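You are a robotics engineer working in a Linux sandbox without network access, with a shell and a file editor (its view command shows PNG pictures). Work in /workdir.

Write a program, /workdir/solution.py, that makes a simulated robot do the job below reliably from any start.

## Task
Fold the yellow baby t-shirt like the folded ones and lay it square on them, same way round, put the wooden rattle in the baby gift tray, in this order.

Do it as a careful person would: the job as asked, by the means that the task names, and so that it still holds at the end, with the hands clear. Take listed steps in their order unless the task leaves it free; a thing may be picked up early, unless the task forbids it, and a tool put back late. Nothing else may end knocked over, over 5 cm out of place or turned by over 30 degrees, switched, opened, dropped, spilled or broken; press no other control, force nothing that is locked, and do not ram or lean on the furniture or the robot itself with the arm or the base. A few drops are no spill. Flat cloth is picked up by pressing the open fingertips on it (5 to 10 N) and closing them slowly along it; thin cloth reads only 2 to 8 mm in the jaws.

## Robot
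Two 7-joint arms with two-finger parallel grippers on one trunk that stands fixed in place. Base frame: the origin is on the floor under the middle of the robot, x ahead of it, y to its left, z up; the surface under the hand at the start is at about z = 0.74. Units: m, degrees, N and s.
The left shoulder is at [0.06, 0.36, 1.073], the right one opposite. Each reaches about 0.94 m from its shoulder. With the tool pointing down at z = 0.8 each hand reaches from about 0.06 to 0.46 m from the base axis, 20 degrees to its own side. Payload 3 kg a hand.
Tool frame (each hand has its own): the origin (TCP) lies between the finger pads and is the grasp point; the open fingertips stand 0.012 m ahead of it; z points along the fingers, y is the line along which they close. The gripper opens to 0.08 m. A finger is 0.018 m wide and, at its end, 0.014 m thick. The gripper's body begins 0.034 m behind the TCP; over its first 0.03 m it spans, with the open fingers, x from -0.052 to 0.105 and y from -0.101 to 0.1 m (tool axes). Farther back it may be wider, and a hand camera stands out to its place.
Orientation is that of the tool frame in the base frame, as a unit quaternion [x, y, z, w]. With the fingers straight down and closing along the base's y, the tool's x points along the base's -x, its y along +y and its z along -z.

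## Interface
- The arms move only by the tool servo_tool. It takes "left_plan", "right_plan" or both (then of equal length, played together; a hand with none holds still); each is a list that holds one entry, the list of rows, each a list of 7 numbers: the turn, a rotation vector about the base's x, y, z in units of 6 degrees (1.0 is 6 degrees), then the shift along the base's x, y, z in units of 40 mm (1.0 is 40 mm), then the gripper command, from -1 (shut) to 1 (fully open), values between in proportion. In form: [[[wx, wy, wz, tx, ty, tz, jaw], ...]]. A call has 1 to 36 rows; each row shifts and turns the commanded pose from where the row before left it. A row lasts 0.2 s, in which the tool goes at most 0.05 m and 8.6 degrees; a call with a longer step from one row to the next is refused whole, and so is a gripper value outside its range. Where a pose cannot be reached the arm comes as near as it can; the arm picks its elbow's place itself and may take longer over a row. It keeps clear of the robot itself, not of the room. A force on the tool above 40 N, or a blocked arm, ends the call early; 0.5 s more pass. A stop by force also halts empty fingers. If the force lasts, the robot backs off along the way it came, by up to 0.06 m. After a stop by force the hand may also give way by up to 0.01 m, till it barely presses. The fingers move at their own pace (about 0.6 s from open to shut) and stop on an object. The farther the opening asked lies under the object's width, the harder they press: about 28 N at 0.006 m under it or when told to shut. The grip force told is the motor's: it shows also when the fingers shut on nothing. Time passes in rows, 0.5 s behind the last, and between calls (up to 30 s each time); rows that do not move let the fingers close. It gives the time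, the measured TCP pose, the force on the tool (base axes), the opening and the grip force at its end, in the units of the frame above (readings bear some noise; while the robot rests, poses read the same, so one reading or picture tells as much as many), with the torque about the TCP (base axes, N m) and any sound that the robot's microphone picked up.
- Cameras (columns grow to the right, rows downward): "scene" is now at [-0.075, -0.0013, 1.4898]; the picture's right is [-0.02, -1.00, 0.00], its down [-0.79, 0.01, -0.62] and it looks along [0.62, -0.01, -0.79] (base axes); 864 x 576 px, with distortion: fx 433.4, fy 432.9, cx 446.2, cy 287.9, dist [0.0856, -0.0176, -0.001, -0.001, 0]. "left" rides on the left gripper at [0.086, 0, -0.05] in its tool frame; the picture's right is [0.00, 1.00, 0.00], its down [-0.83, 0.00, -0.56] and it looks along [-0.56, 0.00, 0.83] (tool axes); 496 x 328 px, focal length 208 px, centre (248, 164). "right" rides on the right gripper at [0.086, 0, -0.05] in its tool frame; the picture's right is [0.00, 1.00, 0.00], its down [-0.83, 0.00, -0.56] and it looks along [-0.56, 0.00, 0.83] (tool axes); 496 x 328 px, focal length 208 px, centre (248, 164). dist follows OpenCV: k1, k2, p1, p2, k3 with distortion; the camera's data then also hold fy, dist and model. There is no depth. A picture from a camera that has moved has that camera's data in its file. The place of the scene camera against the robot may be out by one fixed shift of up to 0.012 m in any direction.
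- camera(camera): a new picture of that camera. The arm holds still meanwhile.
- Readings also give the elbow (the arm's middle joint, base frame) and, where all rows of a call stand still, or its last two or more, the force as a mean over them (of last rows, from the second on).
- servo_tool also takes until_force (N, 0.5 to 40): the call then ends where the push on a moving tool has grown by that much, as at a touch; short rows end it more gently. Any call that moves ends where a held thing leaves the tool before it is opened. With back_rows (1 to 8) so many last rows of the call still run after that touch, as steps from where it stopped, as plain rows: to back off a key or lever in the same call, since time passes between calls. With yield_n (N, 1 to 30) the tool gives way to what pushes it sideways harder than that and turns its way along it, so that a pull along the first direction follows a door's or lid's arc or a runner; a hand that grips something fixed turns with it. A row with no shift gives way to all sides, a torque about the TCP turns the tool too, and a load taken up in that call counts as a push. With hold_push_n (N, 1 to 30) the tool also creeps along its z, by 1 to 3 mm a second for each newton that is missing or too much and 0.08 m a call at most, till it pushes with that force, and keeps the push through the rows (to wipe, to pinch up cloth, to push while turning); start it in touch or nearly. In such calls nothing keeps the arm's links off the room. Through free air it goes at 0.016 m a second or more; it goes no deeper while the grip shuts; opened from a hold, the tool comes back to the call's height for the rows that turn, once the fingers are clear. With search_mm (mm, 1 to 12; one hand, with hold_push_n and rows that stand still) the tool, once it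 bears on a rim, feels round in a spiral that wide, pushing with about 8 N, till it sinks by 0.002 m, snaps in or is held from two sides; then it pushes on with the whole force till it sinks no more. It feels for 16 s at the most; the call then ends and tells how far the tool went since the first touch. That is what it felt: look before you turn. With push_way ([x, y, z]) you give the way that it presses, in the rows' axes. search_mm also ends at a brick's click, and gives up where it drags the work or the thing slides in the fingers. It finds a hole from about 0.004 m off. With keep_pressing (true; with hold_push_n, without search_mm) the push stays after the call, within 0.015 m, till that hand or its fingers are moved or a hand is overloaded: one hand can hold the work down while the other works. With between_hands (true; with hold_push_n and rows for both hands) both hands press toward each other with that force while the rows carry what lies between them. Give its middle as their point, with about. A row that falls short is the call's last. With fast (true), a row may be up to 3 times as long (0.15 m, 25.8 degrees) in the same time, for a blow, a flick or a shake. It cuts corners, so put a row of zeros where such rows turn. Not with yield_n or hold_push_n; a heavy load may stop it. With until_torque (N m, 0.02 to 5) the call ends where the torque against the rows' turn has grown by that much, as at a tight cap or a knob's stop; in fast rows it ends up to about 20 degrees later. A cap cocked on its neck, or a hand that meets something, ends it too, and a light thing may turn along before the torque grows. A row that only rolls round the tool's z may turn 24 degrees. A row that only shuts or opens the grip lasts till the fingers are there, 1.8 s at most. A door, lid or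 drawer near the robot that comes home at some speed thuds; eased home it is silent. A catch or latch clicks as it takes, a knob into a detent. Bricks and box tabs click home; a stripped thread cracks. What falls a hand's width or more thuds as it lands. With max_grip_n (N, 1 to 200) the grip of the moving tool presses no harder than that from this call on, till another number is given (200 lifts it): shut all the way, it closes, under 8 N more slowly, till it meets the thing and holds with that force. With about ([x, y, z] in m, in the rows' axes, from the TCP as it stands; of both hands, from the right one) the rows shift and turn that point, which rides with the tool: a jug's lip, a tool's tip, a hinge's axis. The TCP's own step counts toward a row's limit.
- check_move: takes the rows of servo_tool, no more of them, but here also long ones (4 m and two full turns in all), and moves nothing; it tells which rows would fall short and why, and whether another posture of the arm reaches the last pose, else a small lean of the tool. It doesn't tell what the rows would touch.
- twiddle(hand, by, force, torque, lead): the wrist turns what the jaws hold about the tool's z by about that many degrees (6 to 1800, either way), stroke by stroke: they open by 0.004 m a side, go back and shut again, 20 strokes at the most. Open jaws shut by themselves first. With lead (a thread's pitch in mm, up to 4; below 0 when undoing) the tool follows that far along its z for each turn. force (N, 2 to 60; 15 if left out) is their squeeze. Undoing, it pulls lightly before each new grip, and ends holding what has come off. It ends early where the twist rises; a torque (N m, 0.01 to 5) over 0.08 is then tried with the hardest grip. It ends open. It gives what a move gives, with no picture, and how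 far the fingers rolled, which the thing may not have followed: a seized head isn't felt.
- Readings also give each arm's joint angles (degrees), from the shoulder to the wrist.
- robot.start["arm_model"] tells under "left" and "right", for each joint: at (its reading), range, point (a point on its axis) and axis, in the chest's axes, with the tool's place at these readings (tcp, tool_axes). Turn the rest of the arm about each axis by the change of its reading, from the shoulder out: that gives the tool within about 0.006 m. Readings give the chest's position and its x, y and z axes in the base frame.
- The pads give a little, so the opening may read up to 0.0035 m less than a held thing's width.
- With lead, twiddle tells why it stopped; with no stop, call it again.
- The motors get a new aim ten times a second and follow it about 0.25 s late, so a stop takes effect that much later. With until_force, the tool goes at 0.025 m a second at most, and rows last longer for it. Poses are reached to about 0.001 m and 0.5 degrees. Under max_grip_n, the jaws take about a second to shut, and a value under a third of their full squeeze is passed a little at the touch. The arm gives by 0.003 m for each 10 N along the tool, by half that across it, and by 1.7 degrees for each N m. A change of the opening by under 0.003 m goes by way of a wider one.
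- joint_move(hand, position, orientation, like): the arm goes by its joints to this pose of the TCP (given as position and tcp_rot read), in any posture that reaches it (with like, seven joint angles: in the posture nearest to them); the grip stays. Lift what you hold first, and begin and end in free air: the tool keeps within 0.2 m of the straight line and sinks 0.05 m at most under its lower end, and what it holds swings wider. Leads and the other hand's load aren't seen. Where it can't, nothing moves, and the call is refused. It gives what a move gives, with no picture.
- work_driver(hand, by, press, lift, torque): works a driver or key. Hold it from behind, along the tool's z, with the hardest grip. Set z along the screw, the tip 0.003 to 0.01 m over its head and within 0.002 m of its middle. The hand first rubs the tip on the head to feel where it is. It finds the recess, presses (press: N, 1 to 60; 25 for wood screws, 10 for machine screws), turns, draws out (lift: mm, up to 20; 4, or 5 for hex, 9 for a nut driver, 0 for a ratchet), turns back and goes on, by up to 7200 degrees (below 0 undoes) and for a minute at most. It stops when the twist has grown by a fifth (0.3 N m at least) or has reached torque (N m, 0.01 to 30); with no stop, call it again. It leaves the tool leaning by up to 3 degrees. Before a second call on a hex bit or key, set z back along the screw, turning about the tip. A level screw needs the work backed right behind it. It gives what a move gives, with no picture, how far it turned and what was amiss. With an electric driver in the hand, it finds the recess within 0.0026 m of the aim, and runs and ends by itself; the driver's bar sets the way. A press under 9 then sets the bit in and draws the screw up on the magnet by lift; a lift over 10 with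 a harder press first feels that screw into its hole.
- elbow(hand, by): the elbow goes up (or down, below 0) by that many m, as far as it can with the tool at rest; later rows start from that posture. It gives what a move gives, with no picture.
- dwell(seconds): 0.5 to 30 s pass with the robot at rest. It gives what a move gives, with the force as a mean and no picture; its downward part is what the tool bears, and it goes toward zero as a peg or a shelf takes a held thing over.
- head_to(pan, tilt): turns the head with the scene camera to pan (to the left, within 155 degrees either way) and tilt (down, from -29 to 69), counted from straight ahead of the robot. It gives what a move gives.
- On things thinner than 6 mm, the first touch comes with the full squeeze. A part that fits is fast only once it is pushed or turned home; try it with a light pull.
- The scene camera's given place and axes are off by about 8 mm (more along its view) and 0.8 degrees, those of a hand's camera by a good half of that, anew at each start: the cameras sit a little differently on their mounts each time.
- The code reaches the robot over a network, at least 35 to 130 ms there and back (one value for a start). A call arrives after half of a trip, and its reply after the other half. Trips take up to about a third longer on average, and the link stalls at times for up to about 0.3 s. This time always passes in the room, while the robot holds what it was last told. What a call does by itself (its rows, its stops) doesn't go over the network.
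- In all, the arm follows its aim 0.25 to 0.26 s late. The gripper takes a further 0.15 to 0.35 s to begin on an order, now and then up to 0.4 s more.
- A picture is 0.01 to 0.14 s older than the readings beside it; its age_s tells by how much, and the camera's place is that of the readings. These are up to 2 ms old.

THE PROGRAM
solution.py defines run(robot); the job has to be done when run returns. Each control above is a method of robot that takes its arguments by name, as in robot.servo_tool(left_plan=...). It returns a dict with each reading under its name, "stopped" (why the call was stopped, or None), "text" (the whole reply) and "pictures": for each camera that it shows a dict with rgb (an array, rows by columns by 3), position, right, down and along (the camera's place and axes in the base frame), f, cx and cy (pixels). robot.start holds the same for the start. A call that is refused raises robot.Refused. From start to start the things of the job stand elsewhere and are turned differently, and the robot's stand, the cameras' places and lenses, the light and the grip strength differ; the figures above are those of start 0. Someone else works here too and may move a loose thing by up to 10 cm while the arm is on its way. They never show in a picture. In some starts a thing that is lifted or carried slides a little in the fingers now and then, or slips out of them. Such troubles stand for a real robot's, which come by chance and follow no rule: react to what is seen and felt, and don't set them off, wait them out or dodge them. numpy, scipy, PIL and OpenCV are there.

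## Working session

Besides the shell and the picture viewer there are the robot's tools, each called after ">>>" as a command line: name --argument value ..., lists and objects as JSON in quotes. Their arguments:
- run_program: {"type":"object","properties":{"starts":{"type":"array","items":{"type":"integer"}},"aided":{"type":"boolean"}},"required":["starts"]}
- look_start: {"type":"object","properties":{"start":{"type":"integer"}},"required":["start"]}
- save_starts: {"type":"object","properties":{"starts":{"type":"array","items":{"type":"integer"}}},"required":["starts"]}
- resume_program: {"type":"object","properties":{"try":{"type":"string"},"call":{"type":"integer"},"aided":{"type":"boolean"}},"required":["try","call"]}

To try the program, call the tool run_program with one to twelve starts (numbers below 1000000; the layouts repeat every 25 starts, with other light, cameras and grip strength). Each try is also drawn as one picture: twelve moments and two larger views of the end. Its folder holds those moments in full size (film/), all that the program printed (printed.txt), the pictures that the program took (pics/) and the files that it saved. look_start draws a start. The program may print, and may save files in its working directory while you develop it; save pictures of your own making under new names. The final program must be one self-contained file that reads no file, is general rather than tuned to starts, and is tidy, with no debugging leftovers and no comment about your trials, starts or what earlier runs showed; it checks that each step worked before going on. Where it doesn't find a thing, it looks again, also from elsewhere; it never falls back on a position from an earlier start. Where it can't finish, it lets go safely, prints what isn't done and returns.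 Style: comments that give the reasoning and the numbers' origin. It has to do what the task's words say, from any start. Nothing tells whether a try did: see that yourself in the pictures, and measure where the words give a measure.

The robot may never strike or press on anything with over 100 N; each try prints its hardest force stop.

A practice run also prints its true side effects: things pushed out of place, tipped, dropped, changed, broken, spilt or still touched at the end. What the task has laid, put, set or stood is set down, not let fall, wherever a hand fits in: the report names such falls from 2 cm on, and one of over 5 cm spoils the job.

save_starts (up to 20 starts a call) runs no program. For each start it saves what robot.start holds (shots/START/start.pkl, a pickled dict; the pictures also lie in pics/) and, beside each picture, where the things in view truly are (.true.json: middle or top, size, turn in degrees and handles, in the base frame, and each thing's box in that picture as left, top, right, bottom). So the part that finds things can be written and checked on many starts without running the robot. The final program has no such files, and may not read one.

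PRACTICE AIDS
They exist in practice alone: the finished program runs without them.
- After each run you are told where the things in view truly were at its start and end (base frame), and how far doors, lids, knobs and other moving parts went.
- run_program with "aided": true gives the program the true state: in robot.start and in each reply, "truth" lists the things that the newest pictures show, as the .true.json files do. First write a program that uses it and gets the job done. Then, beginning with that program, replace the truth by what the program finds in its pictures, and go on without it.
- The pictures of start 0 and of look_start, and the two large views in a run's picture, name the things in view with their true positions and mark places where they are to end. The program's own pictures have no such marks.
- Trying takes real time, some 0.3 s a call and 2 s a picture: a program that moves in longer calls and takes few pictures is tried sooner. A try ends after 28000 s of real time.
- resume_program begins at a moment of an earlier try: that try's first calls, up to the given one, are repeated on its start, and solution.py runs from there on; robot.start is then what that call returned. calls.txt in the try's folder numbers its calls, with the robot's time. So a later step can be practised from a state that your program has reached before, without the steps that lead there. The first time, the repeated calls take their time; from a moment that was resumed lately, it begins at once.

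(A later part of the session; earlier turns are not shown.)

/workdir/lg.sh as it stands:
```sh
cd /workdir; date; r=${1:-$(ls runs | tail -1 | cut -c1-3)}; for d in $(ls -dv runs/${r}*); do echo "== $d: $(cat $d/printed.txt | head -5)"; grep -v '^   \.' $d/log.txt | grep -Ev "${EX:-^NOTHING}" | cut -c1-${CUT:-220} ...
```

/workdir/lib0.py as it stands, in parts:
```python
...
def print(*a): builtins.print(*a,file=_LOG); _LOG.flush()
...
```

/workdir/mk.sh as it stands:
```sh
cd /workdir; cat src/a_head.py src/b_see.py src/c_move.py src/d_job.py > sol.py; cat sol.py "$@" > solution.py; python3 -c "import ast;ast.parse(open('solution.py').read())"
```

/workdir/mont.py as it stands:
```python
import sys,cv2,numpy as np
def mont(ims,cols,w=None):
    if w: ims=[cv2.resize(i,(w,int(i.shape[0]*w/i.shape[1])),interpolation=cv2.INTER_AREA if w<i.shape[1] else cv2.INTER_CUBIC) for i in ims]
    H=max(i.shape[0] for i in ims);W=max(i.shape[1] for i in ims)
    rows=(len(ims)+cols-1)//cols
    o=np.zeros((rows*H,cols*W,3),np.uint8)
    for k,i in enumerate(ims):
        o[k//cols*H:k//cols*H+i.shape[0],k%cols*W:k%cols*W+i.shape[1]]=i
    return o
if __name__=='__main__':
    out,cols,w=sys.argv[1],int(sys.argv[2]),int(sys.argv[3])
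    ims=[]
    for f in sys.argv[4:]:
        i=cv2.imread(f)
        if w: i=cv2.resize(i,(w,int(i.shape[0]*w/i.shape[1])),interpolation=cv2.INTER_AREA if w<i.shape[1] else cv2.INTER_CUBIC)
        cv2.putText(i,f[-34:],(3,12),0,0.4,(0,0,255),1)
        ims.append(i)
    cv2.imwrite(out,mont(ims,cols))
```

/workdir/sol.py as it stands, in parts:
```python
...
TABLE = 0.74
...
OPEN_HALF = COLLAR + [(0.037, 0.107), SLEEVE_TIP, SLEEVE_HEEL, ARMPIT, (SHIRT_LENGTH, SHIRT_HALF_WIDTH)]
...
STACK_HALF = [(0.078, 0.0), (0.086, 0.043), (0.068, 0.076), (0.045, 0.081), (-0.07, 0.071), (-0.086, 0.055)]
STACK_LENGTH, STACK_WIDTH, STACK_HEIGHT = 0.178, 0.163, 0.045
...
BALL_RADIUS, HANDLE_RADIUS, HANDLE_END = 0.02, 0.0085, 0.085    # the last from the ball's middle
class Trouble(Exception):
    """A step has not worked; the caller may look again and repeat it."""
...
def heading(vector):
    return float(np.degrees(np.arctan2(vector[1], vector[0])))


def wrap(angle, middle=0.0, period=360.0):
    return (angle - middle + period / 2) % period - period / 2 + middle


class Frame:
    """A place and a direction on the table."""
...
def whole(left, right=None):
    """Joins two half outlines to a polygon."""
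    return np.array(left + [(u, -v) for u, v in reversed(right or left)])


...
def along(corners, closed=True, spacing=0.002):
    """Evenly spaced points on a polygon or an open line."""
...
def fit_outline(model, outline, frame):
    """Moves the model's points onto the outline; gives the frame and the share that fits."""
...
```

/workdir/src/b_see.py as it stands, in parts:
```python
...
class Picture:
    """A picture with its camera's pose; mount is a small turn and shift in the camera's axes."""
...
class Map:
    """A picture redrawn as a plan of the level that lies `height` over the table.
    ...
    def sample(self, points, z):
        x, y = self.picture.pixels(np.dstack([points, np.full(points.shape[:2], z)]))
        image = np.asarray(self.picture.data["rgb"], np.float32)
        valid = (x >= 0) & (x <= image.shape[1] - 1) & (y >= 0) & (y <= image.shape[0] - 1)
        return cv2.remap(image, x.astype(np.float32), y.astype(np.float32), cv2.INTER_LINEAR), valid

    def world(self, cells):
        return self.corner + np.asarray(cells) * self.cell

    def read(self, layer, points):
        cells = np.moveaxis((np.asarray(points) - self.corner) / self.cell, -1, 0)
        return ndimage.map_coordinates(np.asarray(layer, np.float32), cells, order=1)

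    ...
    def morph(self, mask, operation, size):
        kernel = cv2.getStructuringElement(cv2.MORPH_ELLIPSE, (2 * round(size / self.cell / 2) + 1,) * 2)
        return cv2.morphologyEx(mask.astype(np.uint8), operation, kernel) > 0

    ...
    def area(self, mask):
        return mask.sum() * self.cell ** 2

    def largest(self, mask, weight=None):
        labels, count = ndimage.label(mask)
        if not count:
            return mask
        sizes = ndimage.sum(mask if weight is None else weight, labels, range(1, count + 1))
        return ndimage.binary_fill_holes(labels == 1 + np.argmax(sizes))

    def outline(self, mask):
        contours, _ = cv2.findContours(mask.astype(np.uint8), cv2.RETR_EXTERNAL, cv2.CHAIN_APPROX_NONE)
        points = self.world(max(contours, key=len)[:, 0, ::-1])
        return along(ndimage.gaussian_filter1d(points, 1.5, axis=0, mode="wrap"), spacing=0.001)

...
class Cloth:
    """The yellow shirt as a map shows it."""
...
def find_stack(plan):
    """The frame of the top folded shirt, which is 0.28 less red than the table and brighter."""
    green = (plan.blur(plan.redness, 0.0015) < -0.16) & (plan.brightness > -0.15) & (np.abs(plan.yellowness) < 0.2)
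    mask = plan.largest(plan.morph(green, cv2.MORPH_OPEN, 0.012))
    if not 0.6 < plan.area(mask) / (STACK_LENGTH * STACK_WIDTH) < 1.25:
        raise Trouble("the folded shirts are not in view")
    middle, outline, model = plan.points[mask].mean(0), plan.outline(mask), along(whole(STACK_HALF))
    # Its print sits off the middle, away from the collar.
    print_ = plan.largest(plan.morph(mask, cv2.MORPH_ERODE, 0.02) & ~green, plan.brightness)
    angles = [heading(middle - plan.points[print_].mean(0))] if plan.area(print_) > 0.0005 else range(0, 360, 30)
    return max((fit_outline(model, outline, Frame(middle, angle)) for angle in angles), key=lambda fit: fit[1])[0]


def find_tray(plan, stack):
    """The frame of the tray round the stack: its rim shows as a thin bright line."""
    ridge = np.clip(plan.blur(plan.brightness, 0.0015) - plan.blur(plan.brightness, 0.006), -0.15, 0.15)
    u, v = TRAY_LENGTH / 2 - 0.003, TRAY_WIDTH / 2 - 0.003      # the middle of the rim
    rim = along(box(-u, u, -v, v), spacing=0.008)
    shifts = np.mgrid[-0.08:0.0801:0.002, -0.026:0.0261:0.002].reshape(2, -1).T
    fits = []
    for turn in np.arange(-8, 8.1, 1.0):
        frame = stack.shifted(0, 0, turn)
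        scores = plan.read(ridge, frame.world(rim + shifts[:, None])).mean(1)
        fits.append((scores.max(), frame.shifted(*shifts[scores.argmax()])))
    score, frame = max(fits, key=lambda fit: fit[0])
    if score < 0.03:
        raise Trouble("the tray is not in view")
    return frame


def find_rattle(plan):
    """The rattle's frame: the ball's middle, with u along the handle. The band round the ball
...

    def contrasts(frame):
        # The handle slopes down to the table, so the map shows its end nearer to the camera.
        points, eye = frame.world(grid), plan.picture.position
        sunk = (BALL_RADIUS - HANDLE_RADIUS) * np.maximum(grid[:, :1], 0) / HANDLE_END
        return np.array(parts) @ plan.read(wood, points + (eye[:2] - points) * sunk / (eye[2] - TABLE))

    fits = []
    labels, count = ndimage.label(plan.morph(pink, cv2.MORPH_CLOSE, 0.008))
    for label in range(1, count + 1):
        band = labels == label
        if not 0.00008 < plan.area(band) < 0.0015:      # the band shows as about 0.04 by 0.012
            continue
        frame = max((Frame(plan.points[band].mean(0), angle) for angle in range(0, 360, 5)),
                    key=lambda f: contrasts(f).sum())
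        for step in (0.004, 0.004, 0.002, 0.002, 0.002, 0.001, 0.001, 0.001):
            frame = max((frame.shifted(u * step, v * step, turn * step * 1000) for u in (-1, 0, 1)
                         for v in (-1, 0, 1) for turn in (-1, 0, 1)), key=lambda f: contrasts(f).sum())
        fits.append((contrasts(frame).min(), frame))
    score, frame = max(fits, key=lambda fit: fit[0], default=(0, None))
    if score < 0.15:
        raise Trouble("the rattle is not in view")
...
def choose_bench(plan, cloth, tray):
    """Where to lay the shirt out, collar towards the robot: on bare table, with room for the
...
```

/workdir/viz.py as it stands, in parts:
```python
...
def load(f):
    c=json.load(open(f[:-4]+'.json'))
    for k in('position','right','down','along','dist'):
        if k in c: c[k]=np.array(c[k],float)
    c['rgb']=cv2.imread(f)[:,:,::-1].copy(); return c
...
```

View /workdir/v/c.jpg

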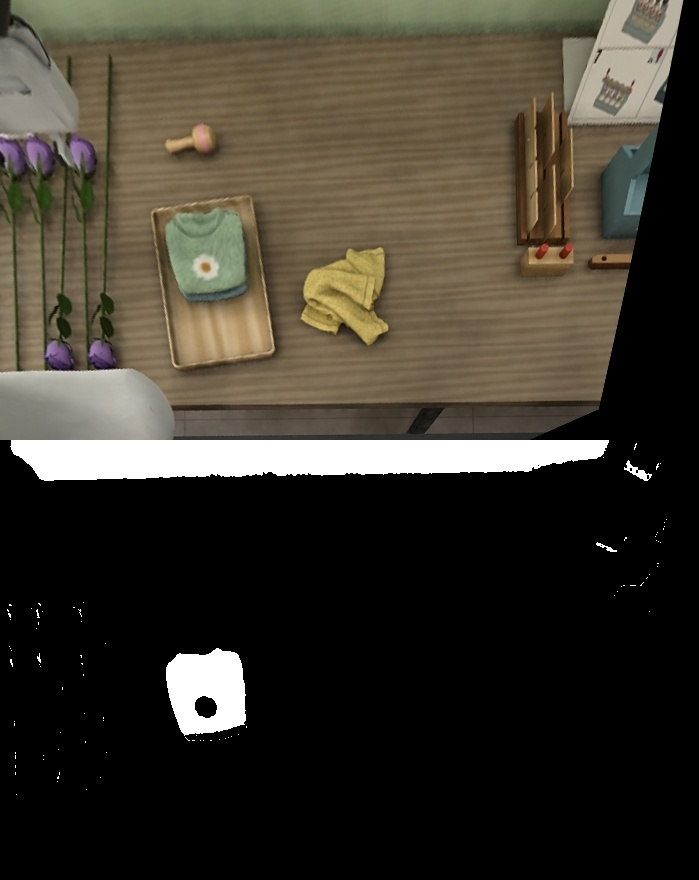

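```bash
cd /workdir; python3 - <<'E'
s=open('src/b_see.py').read()
a=s.index('    mask = plan.largest(plan.morph(green, cv2.MORPH_OPEN, 0.012))')
b=s.index('def find_tray')
s=s[:a]+'''    model, fits = along(whole(STACK_HALF)), []
    for mask in plan.patches(plan.morph(green, cv2.MORPH_OPEN, 0.012), *np.multiply((0.6, 1.25), STACK_LENGTH * STACK_WIDTH)):
        middle, outline = plan.points[mask].mean(0), plan.outline(mask)
        # Its print sits off the middle, away from the collar.
        white = plan.largest(plan.morph(mask, cv2.MORPH_ERODE, 0.02) & ~green, plan.brightness)
        angles = [heading(middle - plan.points[white].mean(0))] if plan.area(white) > 0.0005 else range(0, 360, 30)
        fits += [fit_outline(model, outline, Frame(middle, angle)) for angle in angles]
    frame, share = max(fits, key=lambda fit: fit[1], default=(None, 0))
    if share < 0.6:
        raise Trouble("the folded shirts are not in view")
    return frame


'''+s[b:]
s=s.replace('''    def outline(self, mask):
        contours''','''    def patches(self, mask, least, most):
        labels, count = ndimage.label(ndimage.binary_fill_holes(mask))
        return [labels == label for label in range(1, count + 1) if least < self.area(labels == label) < most]

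    def outline(self, mask):
        contours''')
s=s.replace('''    labels, count = ndimage.label(plan.morph(pink, cv2.MORPH_CLOSE, 0.008))
    for label in range(1, count + 1):
        band = labels == label
        if not 0.00008 < plan.area(band) < 0.0015:      # the band shows as about 0.04 by 0.012
            continue
''','''    for band in plan.patches(plan.morph(pink, cv2.MORPH_CLOSE, 0.008), 0.00008, 0.0015):    # about 0.04 by 0.012
''')
open('src/b_see.py','w').write(s)
E
bash mk.sh src/z_dev.py
cat > t6.py <<'E'
import pickle,sys,json,glob,time
from sol import *
Frame.__repr__ = lambda s: 'F(%.3f,%.3f,%.1f)' % (*s.origin, s.angle)
from mont import mont
ims=[]
for n in range(15):
    st=pickle.load(open(f'shots/{n}/start.pkl','rb'))
    tr=json.load(open(glob.glob(f'shots/{n}/pics/*scene.true.json')[0]))['things']
    P=Picture(st['pictures']['scene'])
    M=lambda h:Map(P,h,(0.56,0),(0.44,0.7),0.002)
    s=find_stack(M(STACK_HEIGHT))
    t=[x for x in tr if x['name']=='baby gift tray'][0]; tray=Frame(t['centre'],wrap(t['yaw']+90,0,180))
    ts=max([x for x in tr if x['name']=='folded baby t-shirt'],key=lambda x:x['centre'][2])
    plan=M(0); b=choose_bench(plan,Cloth(plan),tray)
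    try: r=find_rattle(M(BALL_RADIUS))
    except Trouble as e: r=e
    print(n,s,ts['centre'][:2],wrap(ts['yaw']+90,0,180),'bench',b,'rattle',r,[x['centre'][:2] for x in tr if 'rattle' in x['name']])
    rgb,_=plan.sample(plan.points,TABLE); rgb=rgb.astype(np.uint8)
    cv2.polylines(rgb,[np.round((b.world(whole(OPEN_HALF))-plan.corner)/plan.cell)[:,::-1].astype(np.int32)],True,(255,0,0),2)
    ims.append(cv2.resize(rgb[::-1,::-1,::-1],None,fx=0.55,fy=0.55,interpolation=cv2.INTER_AREA))
cv2.imwrite('v/c.jpg',mont(ims,4))
E
python3 t6.py
```

```text
0 F(0.540,0.195,-2.6) [0.537, 0.195] 0.0 bench F(0.325,-0.185,1.5) rattle F(0.762,0.116,110.0) [[0.734, 0.141]]
1 F(0.625,0.177,-10.1) [0.637, 0.181] -6.0 bench F(0.395,-0.209,15.0) rattle F(0.819,0.111,298.0) [[0.831, 0.087]]
2 F(0.496,0.283,4.4) [0.536, 0.296] 9.0 bench F(0.360,-0.080,0.0) rattle F(0.746,0.298,88.0) [[0.784, 0.337]]
3 F(0.536,0.084,-7.2) [0.536, 0.078] -5.0 bench F(0.315,-0.329,16.5) rattle F(0.822,0.161,326.0) [[0.826, 0.136]]
4 F(0.515,0.179,2.1) [0.531, 0.182] 4.0 bench F(0.319,-0.205,3.0) rattle F(0.756,0.174,-1.0) [[0.783, 0.171]]
5 F(0.518,0.116,18.7) [0.522, 0.121] 21.0 bench F(0.276,-0.341,13.5) rattle F(0.828,0.075,240.0) [[0.8, 0.051]]
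6 F(0.526,0.106,2.7) [0.518, 0.085] 4.0 bench F(0.279,-0.325,12.0) rattle F(0.786,0.257,244.0) [[0.739, 0.199]]
7 F(0.511,0.054,1.5) [0.506, 0.045] 3.0 bench F(0.262,-0.361,13.5) rattle F(0.767,0.073,322.0) [[0.759, 0.045]]
8 F(0.479,0.201,-16.2) [0.492, 0.198] -13.0 bench F(0.325,-0.185,1.5) rattle F(0.768,0.186,102.0) [[0.76, 0.211]]
9 F(0.459,0.120,-3.9) [0.477, 0.116] -1.0 bench F(0.279,-0.275,6.0) rattle F(0.702,0.077,-1.0) [[0.735, 0.072]]
10 F(0.567,0.113,-5.4) [0.546, 0.126] -2.0 bench F(0.299,-0.255,6.0) rattle F(0.801,0.142,303.0) [[0.777, 0.128]]
11 F(0.519,0.064,-3.7) [0.528, 0.052] -2.0 bench F(0.302,-0.341,16.5) rattle F(0.741,0.111,80.0) [[0.744, 0.128]]
12 F(0.500,0.135,-11.2) [0.508, 0.129] -8.0 bench F(0.294,-0.248,4.5) rattle F(0.742,0.214,22.0) [[0.757, 0.217]]
13 F(0.465,0.096,-4.3) [0.479, 0.098] -2.0 bench F(0.286,-0.294,9.0) rattle F(0.735,0.162,82.0) [[0.737, 0.194]]
14 F(0.504,0.112,-4.3) [0.523, 0.115] 0.0 bench F(0.298,-0.281,9.0) rattle F(0.726,0.119,38.0) [[0.758, 0.138]]
```

View /workdir/v/c.jpg

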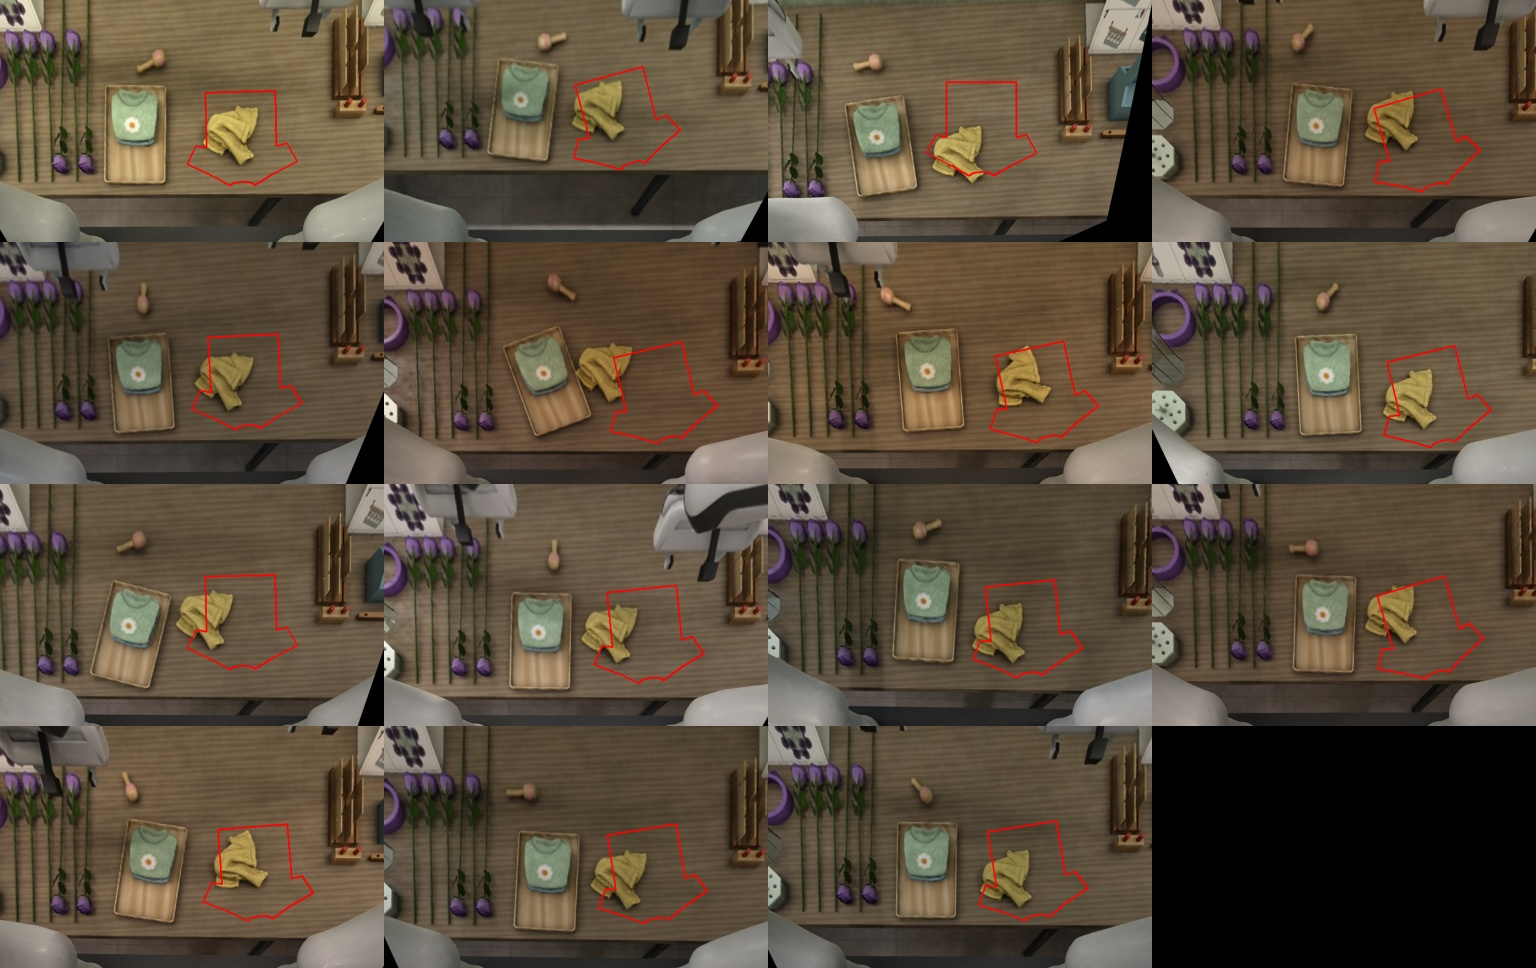

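>>> run_program --starts '[0,1,2,5,6,7]'

```text
start 0: the program ran to its end; ended at 180 s after 82 calls; force stops 0; side effects: none; picture: runs/023_start0/film.png
truly, at the start (base frame, m): yellow baby t-shirt middle [0.489, -0.143, 0.761], its own corners (two of the hem, then the upper outer ends) [[0.415, -0.211, 0.742], [0.467, -0.204, 0.761], [0.567, -0.237, 0.743], [0.467, -0.045, 0.741]], the middle of its top edge [0.569, -0.186, 0.748], 26% lying open; wooden rattle middle [0.734, 0.141, 0.76], turned -70.0 degrees; tray top [0.482, 0.197, 0.745], turned -91.0 degrees; folded baby t-shirt middle [0.537, 0.195, 0.775], turned -90.0 degrees; long lavender rose middle [0.696, 0.368, 0.754], turned 180.0 degrees; folded baby t-shirt middle [0.537, 0.194, 0.755], turned -91.0 degrees; short lavender rose middle [0.574, 0.412, 0.754], turned 0.0 degrees; long lavender rose middle [0.696, 0.457, 0.754], turned 180.0 degrees; baby gift tray middle [0.482, 0.197, 0.751], turned -91.0 degrees; handle peg middle [0.565, -0.531, 0.771], turned -90.0 degrees; short lavender rose middle [0.574, 0.502, 0.754], turned 0.0 degrees; peg block middle [0.565, -0.555, 0.757], turned -90.0 degrees; handle peg middle [0.565, -0.579, 0.771], turned -90.0 degrees; short divider middle [0.675, -0.555, 0.768], turned 0.0 degrees; long divider middle [0.75, -0.519, 0.768], turned 0.0 degrees; short lavender rose middle [0.575, 0.562, 0.754], turned 0.0 degrees
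truly, at the end (base frame, m): yellow baby t-shirt middle [0.444, -0.196, 0.752], its own corners (two of the hem, then the upper outer ends) [[0.384, -0.147, 0.771], [0.381, -0.231, 0.751], [0.43, -0.215, 0.747], [0.436, -0.234, 0.751]], the middle of its top edge [0.35, -0.195, 0.742], 32% lying open; wooden rattle middle [0.734, 0.141, 0.76], turned -70.0 degrees; tray top [0.482, 0.197, 0.745], turned -91.0 degrees; handle peg middle [0.565, -0.531, 0.771], turned -90.0 degrees; handle peg middle [0.565, -0.579, 0.771], turned -90.0 degrees; long lavender rose middle [0.696, 0.457, 0.754], turned 180.0 degrees; peg block middle [0.565, -0.555, 0.757], turned -90.0 degrees; long lavender rose middle [0.696, 0.368, 0.754], turned 180.0 degrees; eight-sided vase middle [0.55, 0.74, 0.84], turned -68.0 degrees; short lavender rose middle [0.574, 0.502, 0.754], turned 0.0 degrees; short divider middle [0.675, -0.555, 0.768], turned 0.0 degrees; short lavender rose middle [0.575, 0.562, 0.754], turned 0.0 degrees; short lavender rose middle [0.574, 0.412, 0.754], turned 0.0 degrees; stem grid middle [0.392, 0.74, 0.774], turned -68.0 degrees; short lavender rose middle [0.575, 0.622, 0.754], turned 0.0 degrees; long divider middle [0.75, -0.519, 0.768], turned 0.0 degrees
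Not done: the left hand has not got to its goal

start 1: the program ran to its end; ended at 132 s after 69 calls; force stops 0; side effects: bg tee is still touched; picture: runs/023_start1/film.png
truly, at the start (base frame, m): yellow baby t-shirt middle [0.587, -0.08, 0.761], its own corners (two of the hem, then the upper outer ends) [[0.524, -0.158, 0.742], [0.575, -0.144, 0.761], [0.679, -0.161, 0.743], [0.551, 0.013, 0.741]], the middle of its top edge [0.673, -0.111, 0.748], 27% lying open; wooden rattle middle [0.831, 0.087, 0.76], turned 116.0 degrees; tray top [0.583, 0.189, 0.745], turned -97.0 degrees; folded baby t-shirt middle [0.637, 0.181, 0.775], turned -96.0 degrees; long lavender rose middle [0.796, 0.368, 0.754], turned 180.0 degrees; baby gift tray middle [0.583, 0.189, 0.751], turned -97.0 degrees; folded baby t-shirt middle [0.637, 0.176, 0.755], turned -97.0 degrees; long lavender rose middle [0.796, 0.457, 0.754], turned 180.0 degrees; short lavender rose middle [0.674, 0.412, 0.754], turned 0.0 degrees; short lavender rose middle [0.674, 0.502, 0.754], turned 0.0 degrees; short lavender rose middle [0.675, 0.562, 0.754], turned 0.0 degrees
truly, at the end (base frame, m): yellow baby t-shirt middle [0.437, 0.494, 0.826], its own corners (two of the hem, then the upper outer ends) [[0.519, 0.529, 0.778], [0.464, 0.313, 0.751], [0.364, 0.524, 0.643], [0.482, 0.52, 0.999]], the middle of its top edge [0.444, 0.607, 0.811], 37% lying open; wooden rattle middle [0.831, 0.087, 0.76], turned 116.0 degrees; tray top [0.583, 0.189, 0.745], turned -97.0 degrees; handle peg middle [0.665, -0.531, 0.771], turned -90.0 degrees; handle peg middle [0.665, -0.579, 0.771], turned -90.0 degrees; long lavender rose middle [0.796, 0.457, 0.754], turned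 180.0 degrees; peg block middle [0.665, -0.555, 0.757], turned -90.0 degrees; stem grid middle [0.492, 0.74, 0.774], turned -68.0 degrees; long lavender rose middle [0.796, 0.368, 0.754], turned -180.0 degrees; eight-sided vase middle [0.65, 0.74, 0.84], turned -68.0 degrees; short lavender rose middle [0.674, 0.502, 0.754], turned 0.0 degrees; short divider middle [0.775, -0.555, 0.768], turned 0.0 degrees; short lavender rose middle [0.675, 0.562, 0.754], turned 0.0 degrees; short lavender rose middle [0.674, 0.412, 0.754], turned 0.0 degrees; short lavender rose middle [0.675, 0.622, 0.754], turned 0.0 degrees; baby gift tray middle [0.583, 0.189, 0.751], turned -97.0 degrees
Not done: a hand has lost its hold

start 2: the program ran to its end; ended at 182 s after 81 calls; force stops 0; side effects: none; picture: runs/023_start2/film.png
truly, at the start (base frame, m): yellow baby t-shirt middle [0.453, 0.011, 0.761], its own corners (two of the hem, then the upper outer ends) [[0.389, -0.066, 0.742], [0.44, -0.053, 0.761], [0.544, -0.071, 0.743], [0.418, 0.105, 0.741]], the middle of its top edge [0.539, -0.02, 0.748], 26% lying open; wooden rattle middle [0.784, 0.337, 0.76], turned -87.0 degrees; tray top [0.482, 0.29, 0.745], turned -82.0 degrees; long lavender rose middle [0.646, 0.518, 0.754], turned 180.0 degrees; folded baby t-shirt middle [0.536, 0.296, 0.775], turned -81.0 degrees; long lavender rose middle [0.646, 0.607, 0.754], turned 180.0 degrees; folded baby t-shirt middle [0.538, 0.302, 0.755], turned -82.0 degrees; baby gift tray middle [0.482, 0.29, 0.751], turned -82.0 degrees; short lavender rose middle [0.524, 0.562, 0.754], turned 0.0 degrees; short lavender rose middle [0.524, 0.652, 0.754], turned 0.0 degrees; short lavender rose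 middle [0.524, 0.712, 0.754], turned 0.0 degrees
truly, at the end (base frame, m): yellow baby t-shirt middle [0.68, -0.085, 0.755], its own corners (two of the hem, then the upper outer ends) [[0.713, 0.037, 0.765], [0.694, -0.203, 0.757], [0.687, -0.228, 0.741], [0.69, 0.054, 0.741]], the middle of its top edge [0.644, -0.092, 0.742], 33% lying open; wooden rattle middle [0.784, 0.337, 0.76], turned -87.0 degrees; tray top [0.482, 0.29, 0.745], turned -82.0 degrees; handle peg middle [0.515, -0.429, 0.771], turned -90.0 degrees; long lavender rose middle [0.646, 0.518, 0.754], turned 180.0 degrees; handle peg middle [0.515, -0.381, 0.771], turned -90.0 degrees; peg block middle [0.515, -0.405, 0.757], turned -90.0 degrees; long lavender rose middle [0.646, 0.607, 0.754], turned 180.0 degrees; short lavender rose middle [0.524, 0.562, 0.754], turned 0.0 degrees; short divider middle [0.625, -0.405, 0.768], turned 0.0 degrees; folded baby t-shirt middle [0.536, 0.296, 0.775], turned -81.0 degrees; folded baby t-shirt middle [0.538, 0.302, 0.755], turned -82.0 degrees; short lavender rose middle [0.524, 0.652, 0.754], turned 0.0 degrees; baby gift tray middle [0.482, 0.29, 0.751], turned -82.0 degrees; short divider middle [0.7, -0.441, 0.768], turned 0.0 degrees; long divider middle [0.7, -0.369, 0.768], turned 0.0 degrees
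Not done: the shirt does not fall open

start 5: the program ran to its end; ended at 82 s after 47 calls; force stops 0; side effects: none; picture: runs/023_start5/film.png
truly, at the start (base frame, m): yellow baby t-shirt middle [0.516, -0.098, 0.762], its own corners (two of the hem, then the upper outer ends) [[0.433, -0.16, 0.742], [0.488, -0.157, 0.76], [0.585, -0.201, 0.743], [0.505, 0.001, 0.755]], the middle of its top edge [0.591, -0.153, 0.749], 26% lying open; wooden rattle middle [0.8, 0.051, 0.76], turned 61.0 degrees; tray top [0.47, 0.103, 0.745], turned -70.0 degrees; folded baby t-shirt middle [0.522, 0.121, 0.775], turned -69.0 degrees; short lavender rose middle [0.524, 0.362, 0.754], turned 0.0 degrees; folded baby t-shirt middle [0.522, 0.127, 0.755], turned -70.0 degrees; long lavender rose middle [0.646, 0.318, 0.754], turned 180.0 degrees; handle peg middle [0.515, -0.581, 0.771], turned -90.0 degrees; baby gift tray middle [0.47, 0.103, 0.751], turned -70.0 degrees; long lavender rose middle [0.646, 0.407, 0.754], turned 180.0 degrees; short lavender rose middle [0.524, 0.452, 0.754], turned 0.0 degrees; short divider middle [0.625, -0.605, 0.768], turned 0.0 degrees; peg block middle [0.515, -0.605, 0.757], turned -90.0 degrees; handle peg middle [0.515, -0.629, 0.771], turned -90.0 degrees; long divider middle [0.7, -0.569, 0.768], turned 0.0 degrees; short lavender rose middle [0.525, 0.512, 0.754], turned 0.0 degrees
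truly, at the end (base frame, m): yellow baby t-shirt middle [0.356, -0.329, 0.746], its own corners (two of the hem, then the upper outer ends) [[0.477, -0.173, 0.742], [0.515, -0.411, 0.742], [0.325, -0.539, 0.753], [0.291, -0.148, 0.741]], the middle of its top edge [0.381, -0.342, 0.748], 67% lying open; wooden rattle middle [0.8, 0.051, 0.76], turned 61.0 degrees; tray top [0.47, 0.104, 0.745], turned -70.0 degrees; handle peg middle [0.515, -0.581, 0.771], turned -90.0 degrees; handle peg middle [0.515, -0.629, 0.771], turned -90.0 degrees; eight-sided vase middle [0.5, 0.69, 0.84], turned -68.0 degrees; long lavender rose middle [0.646, 0.407, 0.754], turned 180.0 degrees; peg block middle [0.515, -0.605, 0.757], turned -90.0 degrees; short lavender rose middle [0.525, 0.512, 0.754], turned 0.0 degrees; short lavender rose middle [0.524, 0.452, 0.754], turned 0.0 degrees; short divider middle [0.625, -0.605, 0.768], turned 0.0 degrees; short lavender rose middle [0.525, 0.572, 0.754], turned 0.0 degrees; long lavender rose middle [0.646, 0.318, 0.754], turned 180.0 degrees; stem grid middle [0.342, 0.69, 0.774], turned -68.0 degrees; short lavender rose middle [0.524, 0.362, 0.754], turned 0.0 degrees; long divider middle [0.7, -0.569, 0.768], turned 0.0 degrees
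Not done: the fingers have not caught the cloth

start 6: the program ran to its end; ended at 175 s after 83 calls; force stops 0; side effects: none; picture: runs/023_start6/film.png
truly, at the start (base frame, m): yellow baby t-shirt middle [0.467, -0.231, 0.761], its own corners (two of the hem, then the upper outer ends) [[0.44, -0.328, 0.742], [0.481, -0.295, 0.761], [0.583, -0.27, 0.743], [0.397, -0.16, 0.741]], the middle of its top edge [0.558, -0.226, 0.748], 27% lying open; wooden rattle middle [0.739, 0.199, 0.76], turned 69.0 degrees; tray top [0.463, 0.083, 0.745], turned -86.0 degrees; folded baby t-shirt middle [0.518, 0.085, 0.775], turned -86.0 degrees; long lavender rose middle [0.646, 0.318, 0.754], turned 180.0 degrees; folded baby t-shirt middle [0.52, 0.088, 0.755], turned -87.0 degrees; baby gift tray middle [0.463, 0.083, 0.751], turned -86.0 degrees; long lavender rose middle [0.646, 0.407, 0.754], turned 180.0 degrees; short lavender rose middle [0.524, 0.362, 0.754], turned 0.0 degrees; short lavender rose middle [0.524, 0.452, 0.754], turned 0.0 degrees; handle peg middle [0.515, -0.581, 0.771], turned -90.0 degrees; short lavender rose middle [0.524, 0.512, 0.754], turned 0.0 degrees; long divider middle [0.7, -0.569, 0.768], turned 0.0 degrees; short divider middle [0.625, -0.605, 0.768], turned 0.0 degrees
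truly, at the end (base frame, m): yellow baby t-shirt middle [0.4, -0.295, 0.751], its own corners (two of the hem, then the upper outer ends) [[0.39, -0.252, 0.777], [0.409, -0.345, 0.784], [0.344, -0.288, 0.756], [0.37, -0.286, 0.765]], the middle of its top edge [0.285, -0.31, 0.745], 36% lying open; wooden rattle middle [0.739, 0.199, 0.76], turned 69.0 degrees; tray top [0.463, 0.083, 0.745], turned -86.0 degrees; handle peg middle [0.515, -0.581, 0.771], turned -90.0 degrees; peg block middle [0.515, -0.605, 0.757], turned -90.0 degrees; handle peg middle [0.515, -0.629, 0.771], turned -90.0 degrees; baby gift tray middle [0.463, 0.083, 0.751], turned -86.0 degrees; folded baby t-shirt middle [0.518, 0.085, 0.775], turned -86.0 degrees; folded baby t-shirt middle [0.52, 0.088, 0.755], turned -87.0 degrees
Not done: the left hand has not got to its goal

start 7: the program ran to its end; ended at 89 s after 48 calls; force stops 0; side effects: bg tee is still touched; picture: runs/023_start7/film.png
truly, at the start (base frame, m): yellow baby t-shirt middle [0.407, -0.243, 0.761], its own corners (two of the hem, then the upper outer ends) [[0.346, -0.323, 0.742], [0.397, -0.307, 0.761], [0.501, -0.322, 0.743], [0.369, -0.151, 0.741]], the middle of its top edge [0.494, -0.271, 0.748], 27% lying open; wooden rattle middle [0.759, 0.045, 0.76], turned 145.0 degrees; tray top [0.451, 0.044, 0.745], turned -87.0 degrees; short lavender rose middle [0.524, 0.262, 0.754], turned 0.0 degrees; folded baby t-shirt middle [0.506, 0.045, 0.775], turned -87.0 degrees; long lavender rose middle [0.646, 0.218, 0.754], turned 180.0 degrees; folded baby t-shirt middle [0.508, 0.047, 0.755], turned -88.0 degrees; short lavender rose middle [0.524, 0.352, 0.754], turned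 0.0 degrees; long lavender rose middle [0.646, 0.307, 0.754], turned 180.0 degrees; baby gift tray middle [0.451, 0.044, 0.751], turned -87.0 degrees; short lavender rose middle [0.524, 0.412, 0.754], turned 0.0 degrees; short lavender rose middle [0.524, 0.472, 0.754], turned 0.0 degrees
truly, at the end (base frame, m): yellow baby t-shirt middle [0.213, -0.375, 0.758], its own corners (two of the hem, then the upper outer ends) [[0.215, -0.247, 0.915], [0.263, -0.485, 0.911], [0.228, -0.507, 0.655], [0.173, -0.211, 0.659]], the middle of its top edge [0.207, -0.381, 0.605], 18% lying open; wooden rattle middle [0.759, 0.045, 0.76], turned 145.0 degrees; tray top [0.451, 0.044, 0.745], turned -87.0 degrees; handle peg middle [0.515, -0.681, 0.771], turned -90.0 degrees; peg block middle [0.515, -0.705, 0.757], turned -90.0 degrees; handle peg middle [0.515, -0.729, 0.771], turned -90.0 degrees; baby gift tray middle [0.451, 0.044, 0.751], turned -87.0 degrees; folded baby t-shirt middle [0.506, 0.045, 0.775], turned -87.0 degrees
Not done: the left hand has not got to its goal
```

```bash
cd /workdir; bash lg.sh; python3 rep.py - 245
```

```text
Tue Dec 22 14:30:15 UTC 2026
== runs/023_start0: Not done: the left hand has not got to its goal
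> 0 survey
  bench F(0.329,-0.180,1.5) stack F(0.535,0.195,-1.9) tray F(0.481,0.197,-0.9)
> 22 spread
  pinched 31 ('l', 0.7557, 0.0038, 27.5) ('r', 0.7565, 0.0034, 28.1)
> 38 lay_out F(0.217,-0.162,-5.3)
  pinched 43 ('l', 0.7556, 0.0022, 28.0) ('r', 0.755, 0.002, 28.0)
  open True ([0.9002590673575129, 0.9551856594110115, 1.0], array([ 0.005, -0.003]))
> 52 fold_side right F(0.321,-0.184,2.3)
  pinched 56 ('r', 0.7547, 0.0017, 27.8)
> 60 fold_side left F(0.321,-0.188,2.9)
  pinched 65 ('l', 0.7545, 0.0032, 27.8)
> 70 fold_up F(0.323,-0.200,3.4)
  pinched 75 ('l', 0.757, 0.0033, 28.2) ('r', 0.7563, 0.0029, 27.8)
  TXT 76 left hand out of reach, approached as far as the arm can: row 16 (row 16: the arm would meet the other arm; short by 0.013 m and 0.0 degrees)
TROUBLE 76 fold_up the left hand has not got to its goal
END 82 real 492
== runs/023_start1: Not done: a hand has lost its hold
> 0 survey
  bench F(0.395,-0.211,15.0) stack F(0.635,0.181,-7.7) tray F(0.582,0.189,-6.7)
> 22 spread
  pinched 31 ('l', 0.7562, 0.0034, 40.7) ('r', 0.7567, 0.003, 40.9)
> 38 lay_out F(0.283,-0.208,7.2)
  pinched 43 ('l', 0.7551, 0.0023, 41.0) ('r', 0.755, 0.0021, 41.1)
  open True ([0.9962025316455696, 0.9883116883116884, 1.0], array([-0.016, -0.007]))
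> 52 fold_side right F(0.385,-0.216,15.4)
  pinched 56 ('r', 0.7548, 0.0014, 40.5)
> 60 fold_side left F(0.384,-0.213,15.2)
  pinched 65 ('l', 0.7548, 0.0009, 41.1)
TROUBLE 66 fold_side a hand has lost its hold
END 69 real 375
== runs/023_start2: Not done: the shirt does not fall open
> 0 survey
  bench F(0.360,-0.080,0.0) stack F(0.535,0.296,7.0) tray F(0.483,0.291,8.0)
> 22 spread
  pinched 31 ('l', 0.7564, 0.0031, 31.4) ('r', 0.7558, 0.0041, 30.9)
> 38 lay_out F(0.252,-0.074,-5.7)
  pinched 43 ('l', 0.755, 0.0021, 30.7) ('r', 0.7558, 0.0023, 31.1)
  open False ([0.9290322580645162, 0.26126126126126126, 1.0], array([-0.04 , -0.002]))
  open False ([0.94921875, 0.2842767295597484, 1.0], array([-0.039, -0.001]))
  open False ([0.9403973509933775, 0.38238993710691827, 1.0], array([-0.039, -0.001]))
  open False ([0.0037926675094816687, 0.44415243101182655, 1.0], array([-0.036, -0.002]))
  open False ([0.12216624685138538, 0.2140077821011673, 1.0], array([-0.035, -0.001]))
  open False ([0.03861003861003861, 0.44458762886597936, 1.0], array([-0.037,  0.001]))
TROUBLE 74 lay_out the shirt does not fall open
END 81 real 588
== runs/023_start5: Not done: the fingers have not caught the cloth
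> 0 survey
  bench F(0.276,-0.341,13.5) stack F(0.521,0.120,19.1) tray F(0.470,0.103,20.1)
> 22 spread
  pinched 31 ('l', 0.7558, 0.004, 8.1) ('r', 0.7567, 0.0029, 28.3)
> 38 lay_out F(0.165,-0.360,12.5)
TROUBLE 43 lay_out/pinch the fingers have not caught the cloth
  pinched 43 ('l', 0.7544, 0.0001, 21.3) ('r', 0.756, 0.0029, 28.5)
END 47 real 233
== runs/023_start6: Not done: the left hand has not got to its goal
> 0 survey
  bench F(0.273,-0.321,10.5) stack F(0.517,0.085,3.5) tray F(0.463,0.084,3.5)
> 22 spread
  pinched 31 ('l', 0.7562, 0.0033, 38.1) ('r', 0.7555, 0.0031, 37.6)
> 38 lay_out F(0.169,-0.316,3.6)
  pinched 43 ('l', 0.756, 0.0018, 37.9) ('r', 0.7556, 0.0018, 37.8)
  open True ([0.9458064516129032, 0.8501291989664083, 1.0], array([0.006, 0.019]))
> 52 fold_side right F(0.261,-0.317,9.4)
  pinched 56 ('r', 0.7571, 0.0028, 38.3)
> 60 fold_side left F(0.260,-0.316,9.3)
  pinched 66 ('l', 0.755, 0.0018, 37.6)
> 72 fold_up F(0.263,-0.330,10.1)
  pinched 77 ('l', 0.7576, 0.0026, 37.8) ('r', 0.7571, 0.0028, 38.5)
  TXT 78 left hand out of reach, approached as far as the arm can: row 12 (row 12: the arm would meet the other arm; short by 0.011 m and 0.0 degrees)
TROUBLE 78 fold_up the left hand has not got to its goal
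  TXT 83 left hand out of reach, approached as far as the arm can: row 3 (row 3: the arm would meet the other arm; short by 0.024 m and 0.0 degrees)
TROUBLE 83  the left hand has not got to its goal
Traceback (most recent call last):
  File "solution.py", line 829, in run
    job.shirt()
    ~~~~~~~~~^^
  File "solution.py", line 793, in shirt
    self.fold_up(cloth, frame)
    ~~~~~~~~~~~~^^^^^^^^^^^^^^
  File "solution.py", line 864, in g
    r = f(s, *a, **k)
  File "solution.py", line 753, in fold_up
    self.arms.move(self.pair(hem, -0.025, 0.05, half=half), self.pair(frame, 0.26, 0.11), self.pair(frame, 0.16, 0.115),
    ~~~~~~~~~~~~~~^^^^^^^^^^^^^^^^^^^^^^^^^^^^^^^^^^^^^^^^^^^^^^^^^^^^^^^^^^^^^^^^^^^^^^^^^^^^^^^^^^^^^^^^^^^^^^^^^^^^^^
  File "solution.py", line 512, in move
    raise Trouble(f"the {hand} hand has not got to its goal")
<run_path>.Trouble: the left hand has not got to its goal

During handling of the above exception, another exception occurred:

Traceback (most recent call last):
  File "solution.py", line 877, in run
    try: _run(robot)
         ~~~~^^^^^^^
  File "solution.py", line 833, in run
    job.arms.let_go()
    ~~~~~~~~~~~~~~~^^
  File "solution.py", line 546, in let_go
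    self.park()
    ~~~~~~~~~^^
  File "solution.py", line 528, in park
    self.lift(away, 0.16)
    ~~~~~~~~~^^^^^^^^^^^^
  File "solution.py", line 520, in lift
    self.move(leg)
    ~~~~~~~~~^^^^^
  File "solution.py", line 512, in move
    raise Trouble(f"the {hand} hand has not got to its goal")
<run_path>.Trouble: the left hand has not got to its goal

END 83 real 462
== runs/023_start7: Not done: the left hand has not got to its goal
> 0 survey
  bench F(0.262,-0.361,13.5) stack F(0.506,0.044,1.9) tray F(0.452,0.044,2.9)
> 22 spread
  pinched 31 ('l', 0.7562, 0.0033, 28.8) ('r', 0.7568, 0.0031, 28.7)
> 38 lay_out F(0.155,-0.363,7.0)
  pinched 43 ('l', 0.7558, 0.0025, 29.2) ('r', 0.756, 0.0022, 29.0)
  TXT 47 left hand out of reach, approached as far as the arm can: row 2 (row 2: the arm would meet the other arm; short by 0.016 m and 0.0 degrees)
TROUBLE 47 lay_out the left hand has not got to its goal
  TXT 48 right hand out of reach, approached as far as the arm can: row 6 (row 6: the arm would meet the robot's body; short by 0.008 m and 0.0 degrees)
TROUBLE 48  the left hand has not got to its goal
Traceback (most recent call last):
  File "solution.py", line 829, in run
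    job.shirt()
    ~~~~~~~~~^^
  File "solution.py", line 786, in shirt
    self.lay_out(cloth, hem)
    ~~~~~~~~~~~~^^^^^^^^^^^^
  File "solution.py", line 864, in g
    r = f(s, *a, **k)
  File "solution.py", line 688, in lay_out
    self.arms.move(line(-0.03, 0.34), line(0.02, 0.28), line(0.26, 0.06), line(0.32, 0.035, 0.02))
    ~~~~~~~~~~~~~~^^^^^^^^^^^^^^^^^^^^^^^^^^^^^^^^^^^^^^^^^^^^^^^^^^^^^^^^^^^^^^^^^^^^^^^^^^^^^^^^
  File "solution.py", line 512, in move
    raise Trouble(f"the {hand} hand has not got to its goal")
<run_path>.Trouble: the left hand has not got to its goal

During handling of the above exception, another exception occurred:

Traceback (most recent call last):
  File "solution.py", line 877, in run
    try: _run(robot)
         ~~~~^^^^^^^
  File "solution.py", line 833, in run
    job.arms.let_go()
    ~~~~~~~~~~~~~~~^^
  File "solution.py", line 540, in let_go
    self.move({hand: Goal(np.append(self.position(hand)[:2], TABLE + 0.1), step=0.03)
    ~~~~~~~~~^^^^^^^^^^^^^^^^^^^^^^^^^^^^^^^^^^^^^^^^^^^^^^^^^^^^^^^^^^^^^^^^^^^^^^^^
  File "solution.py", line 512, in move
    raise Trouble(f"the {hand} hand has not got to its goal")
<run_path>.Trouble: the left hand has not got to its goal

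END 48 real 261
```

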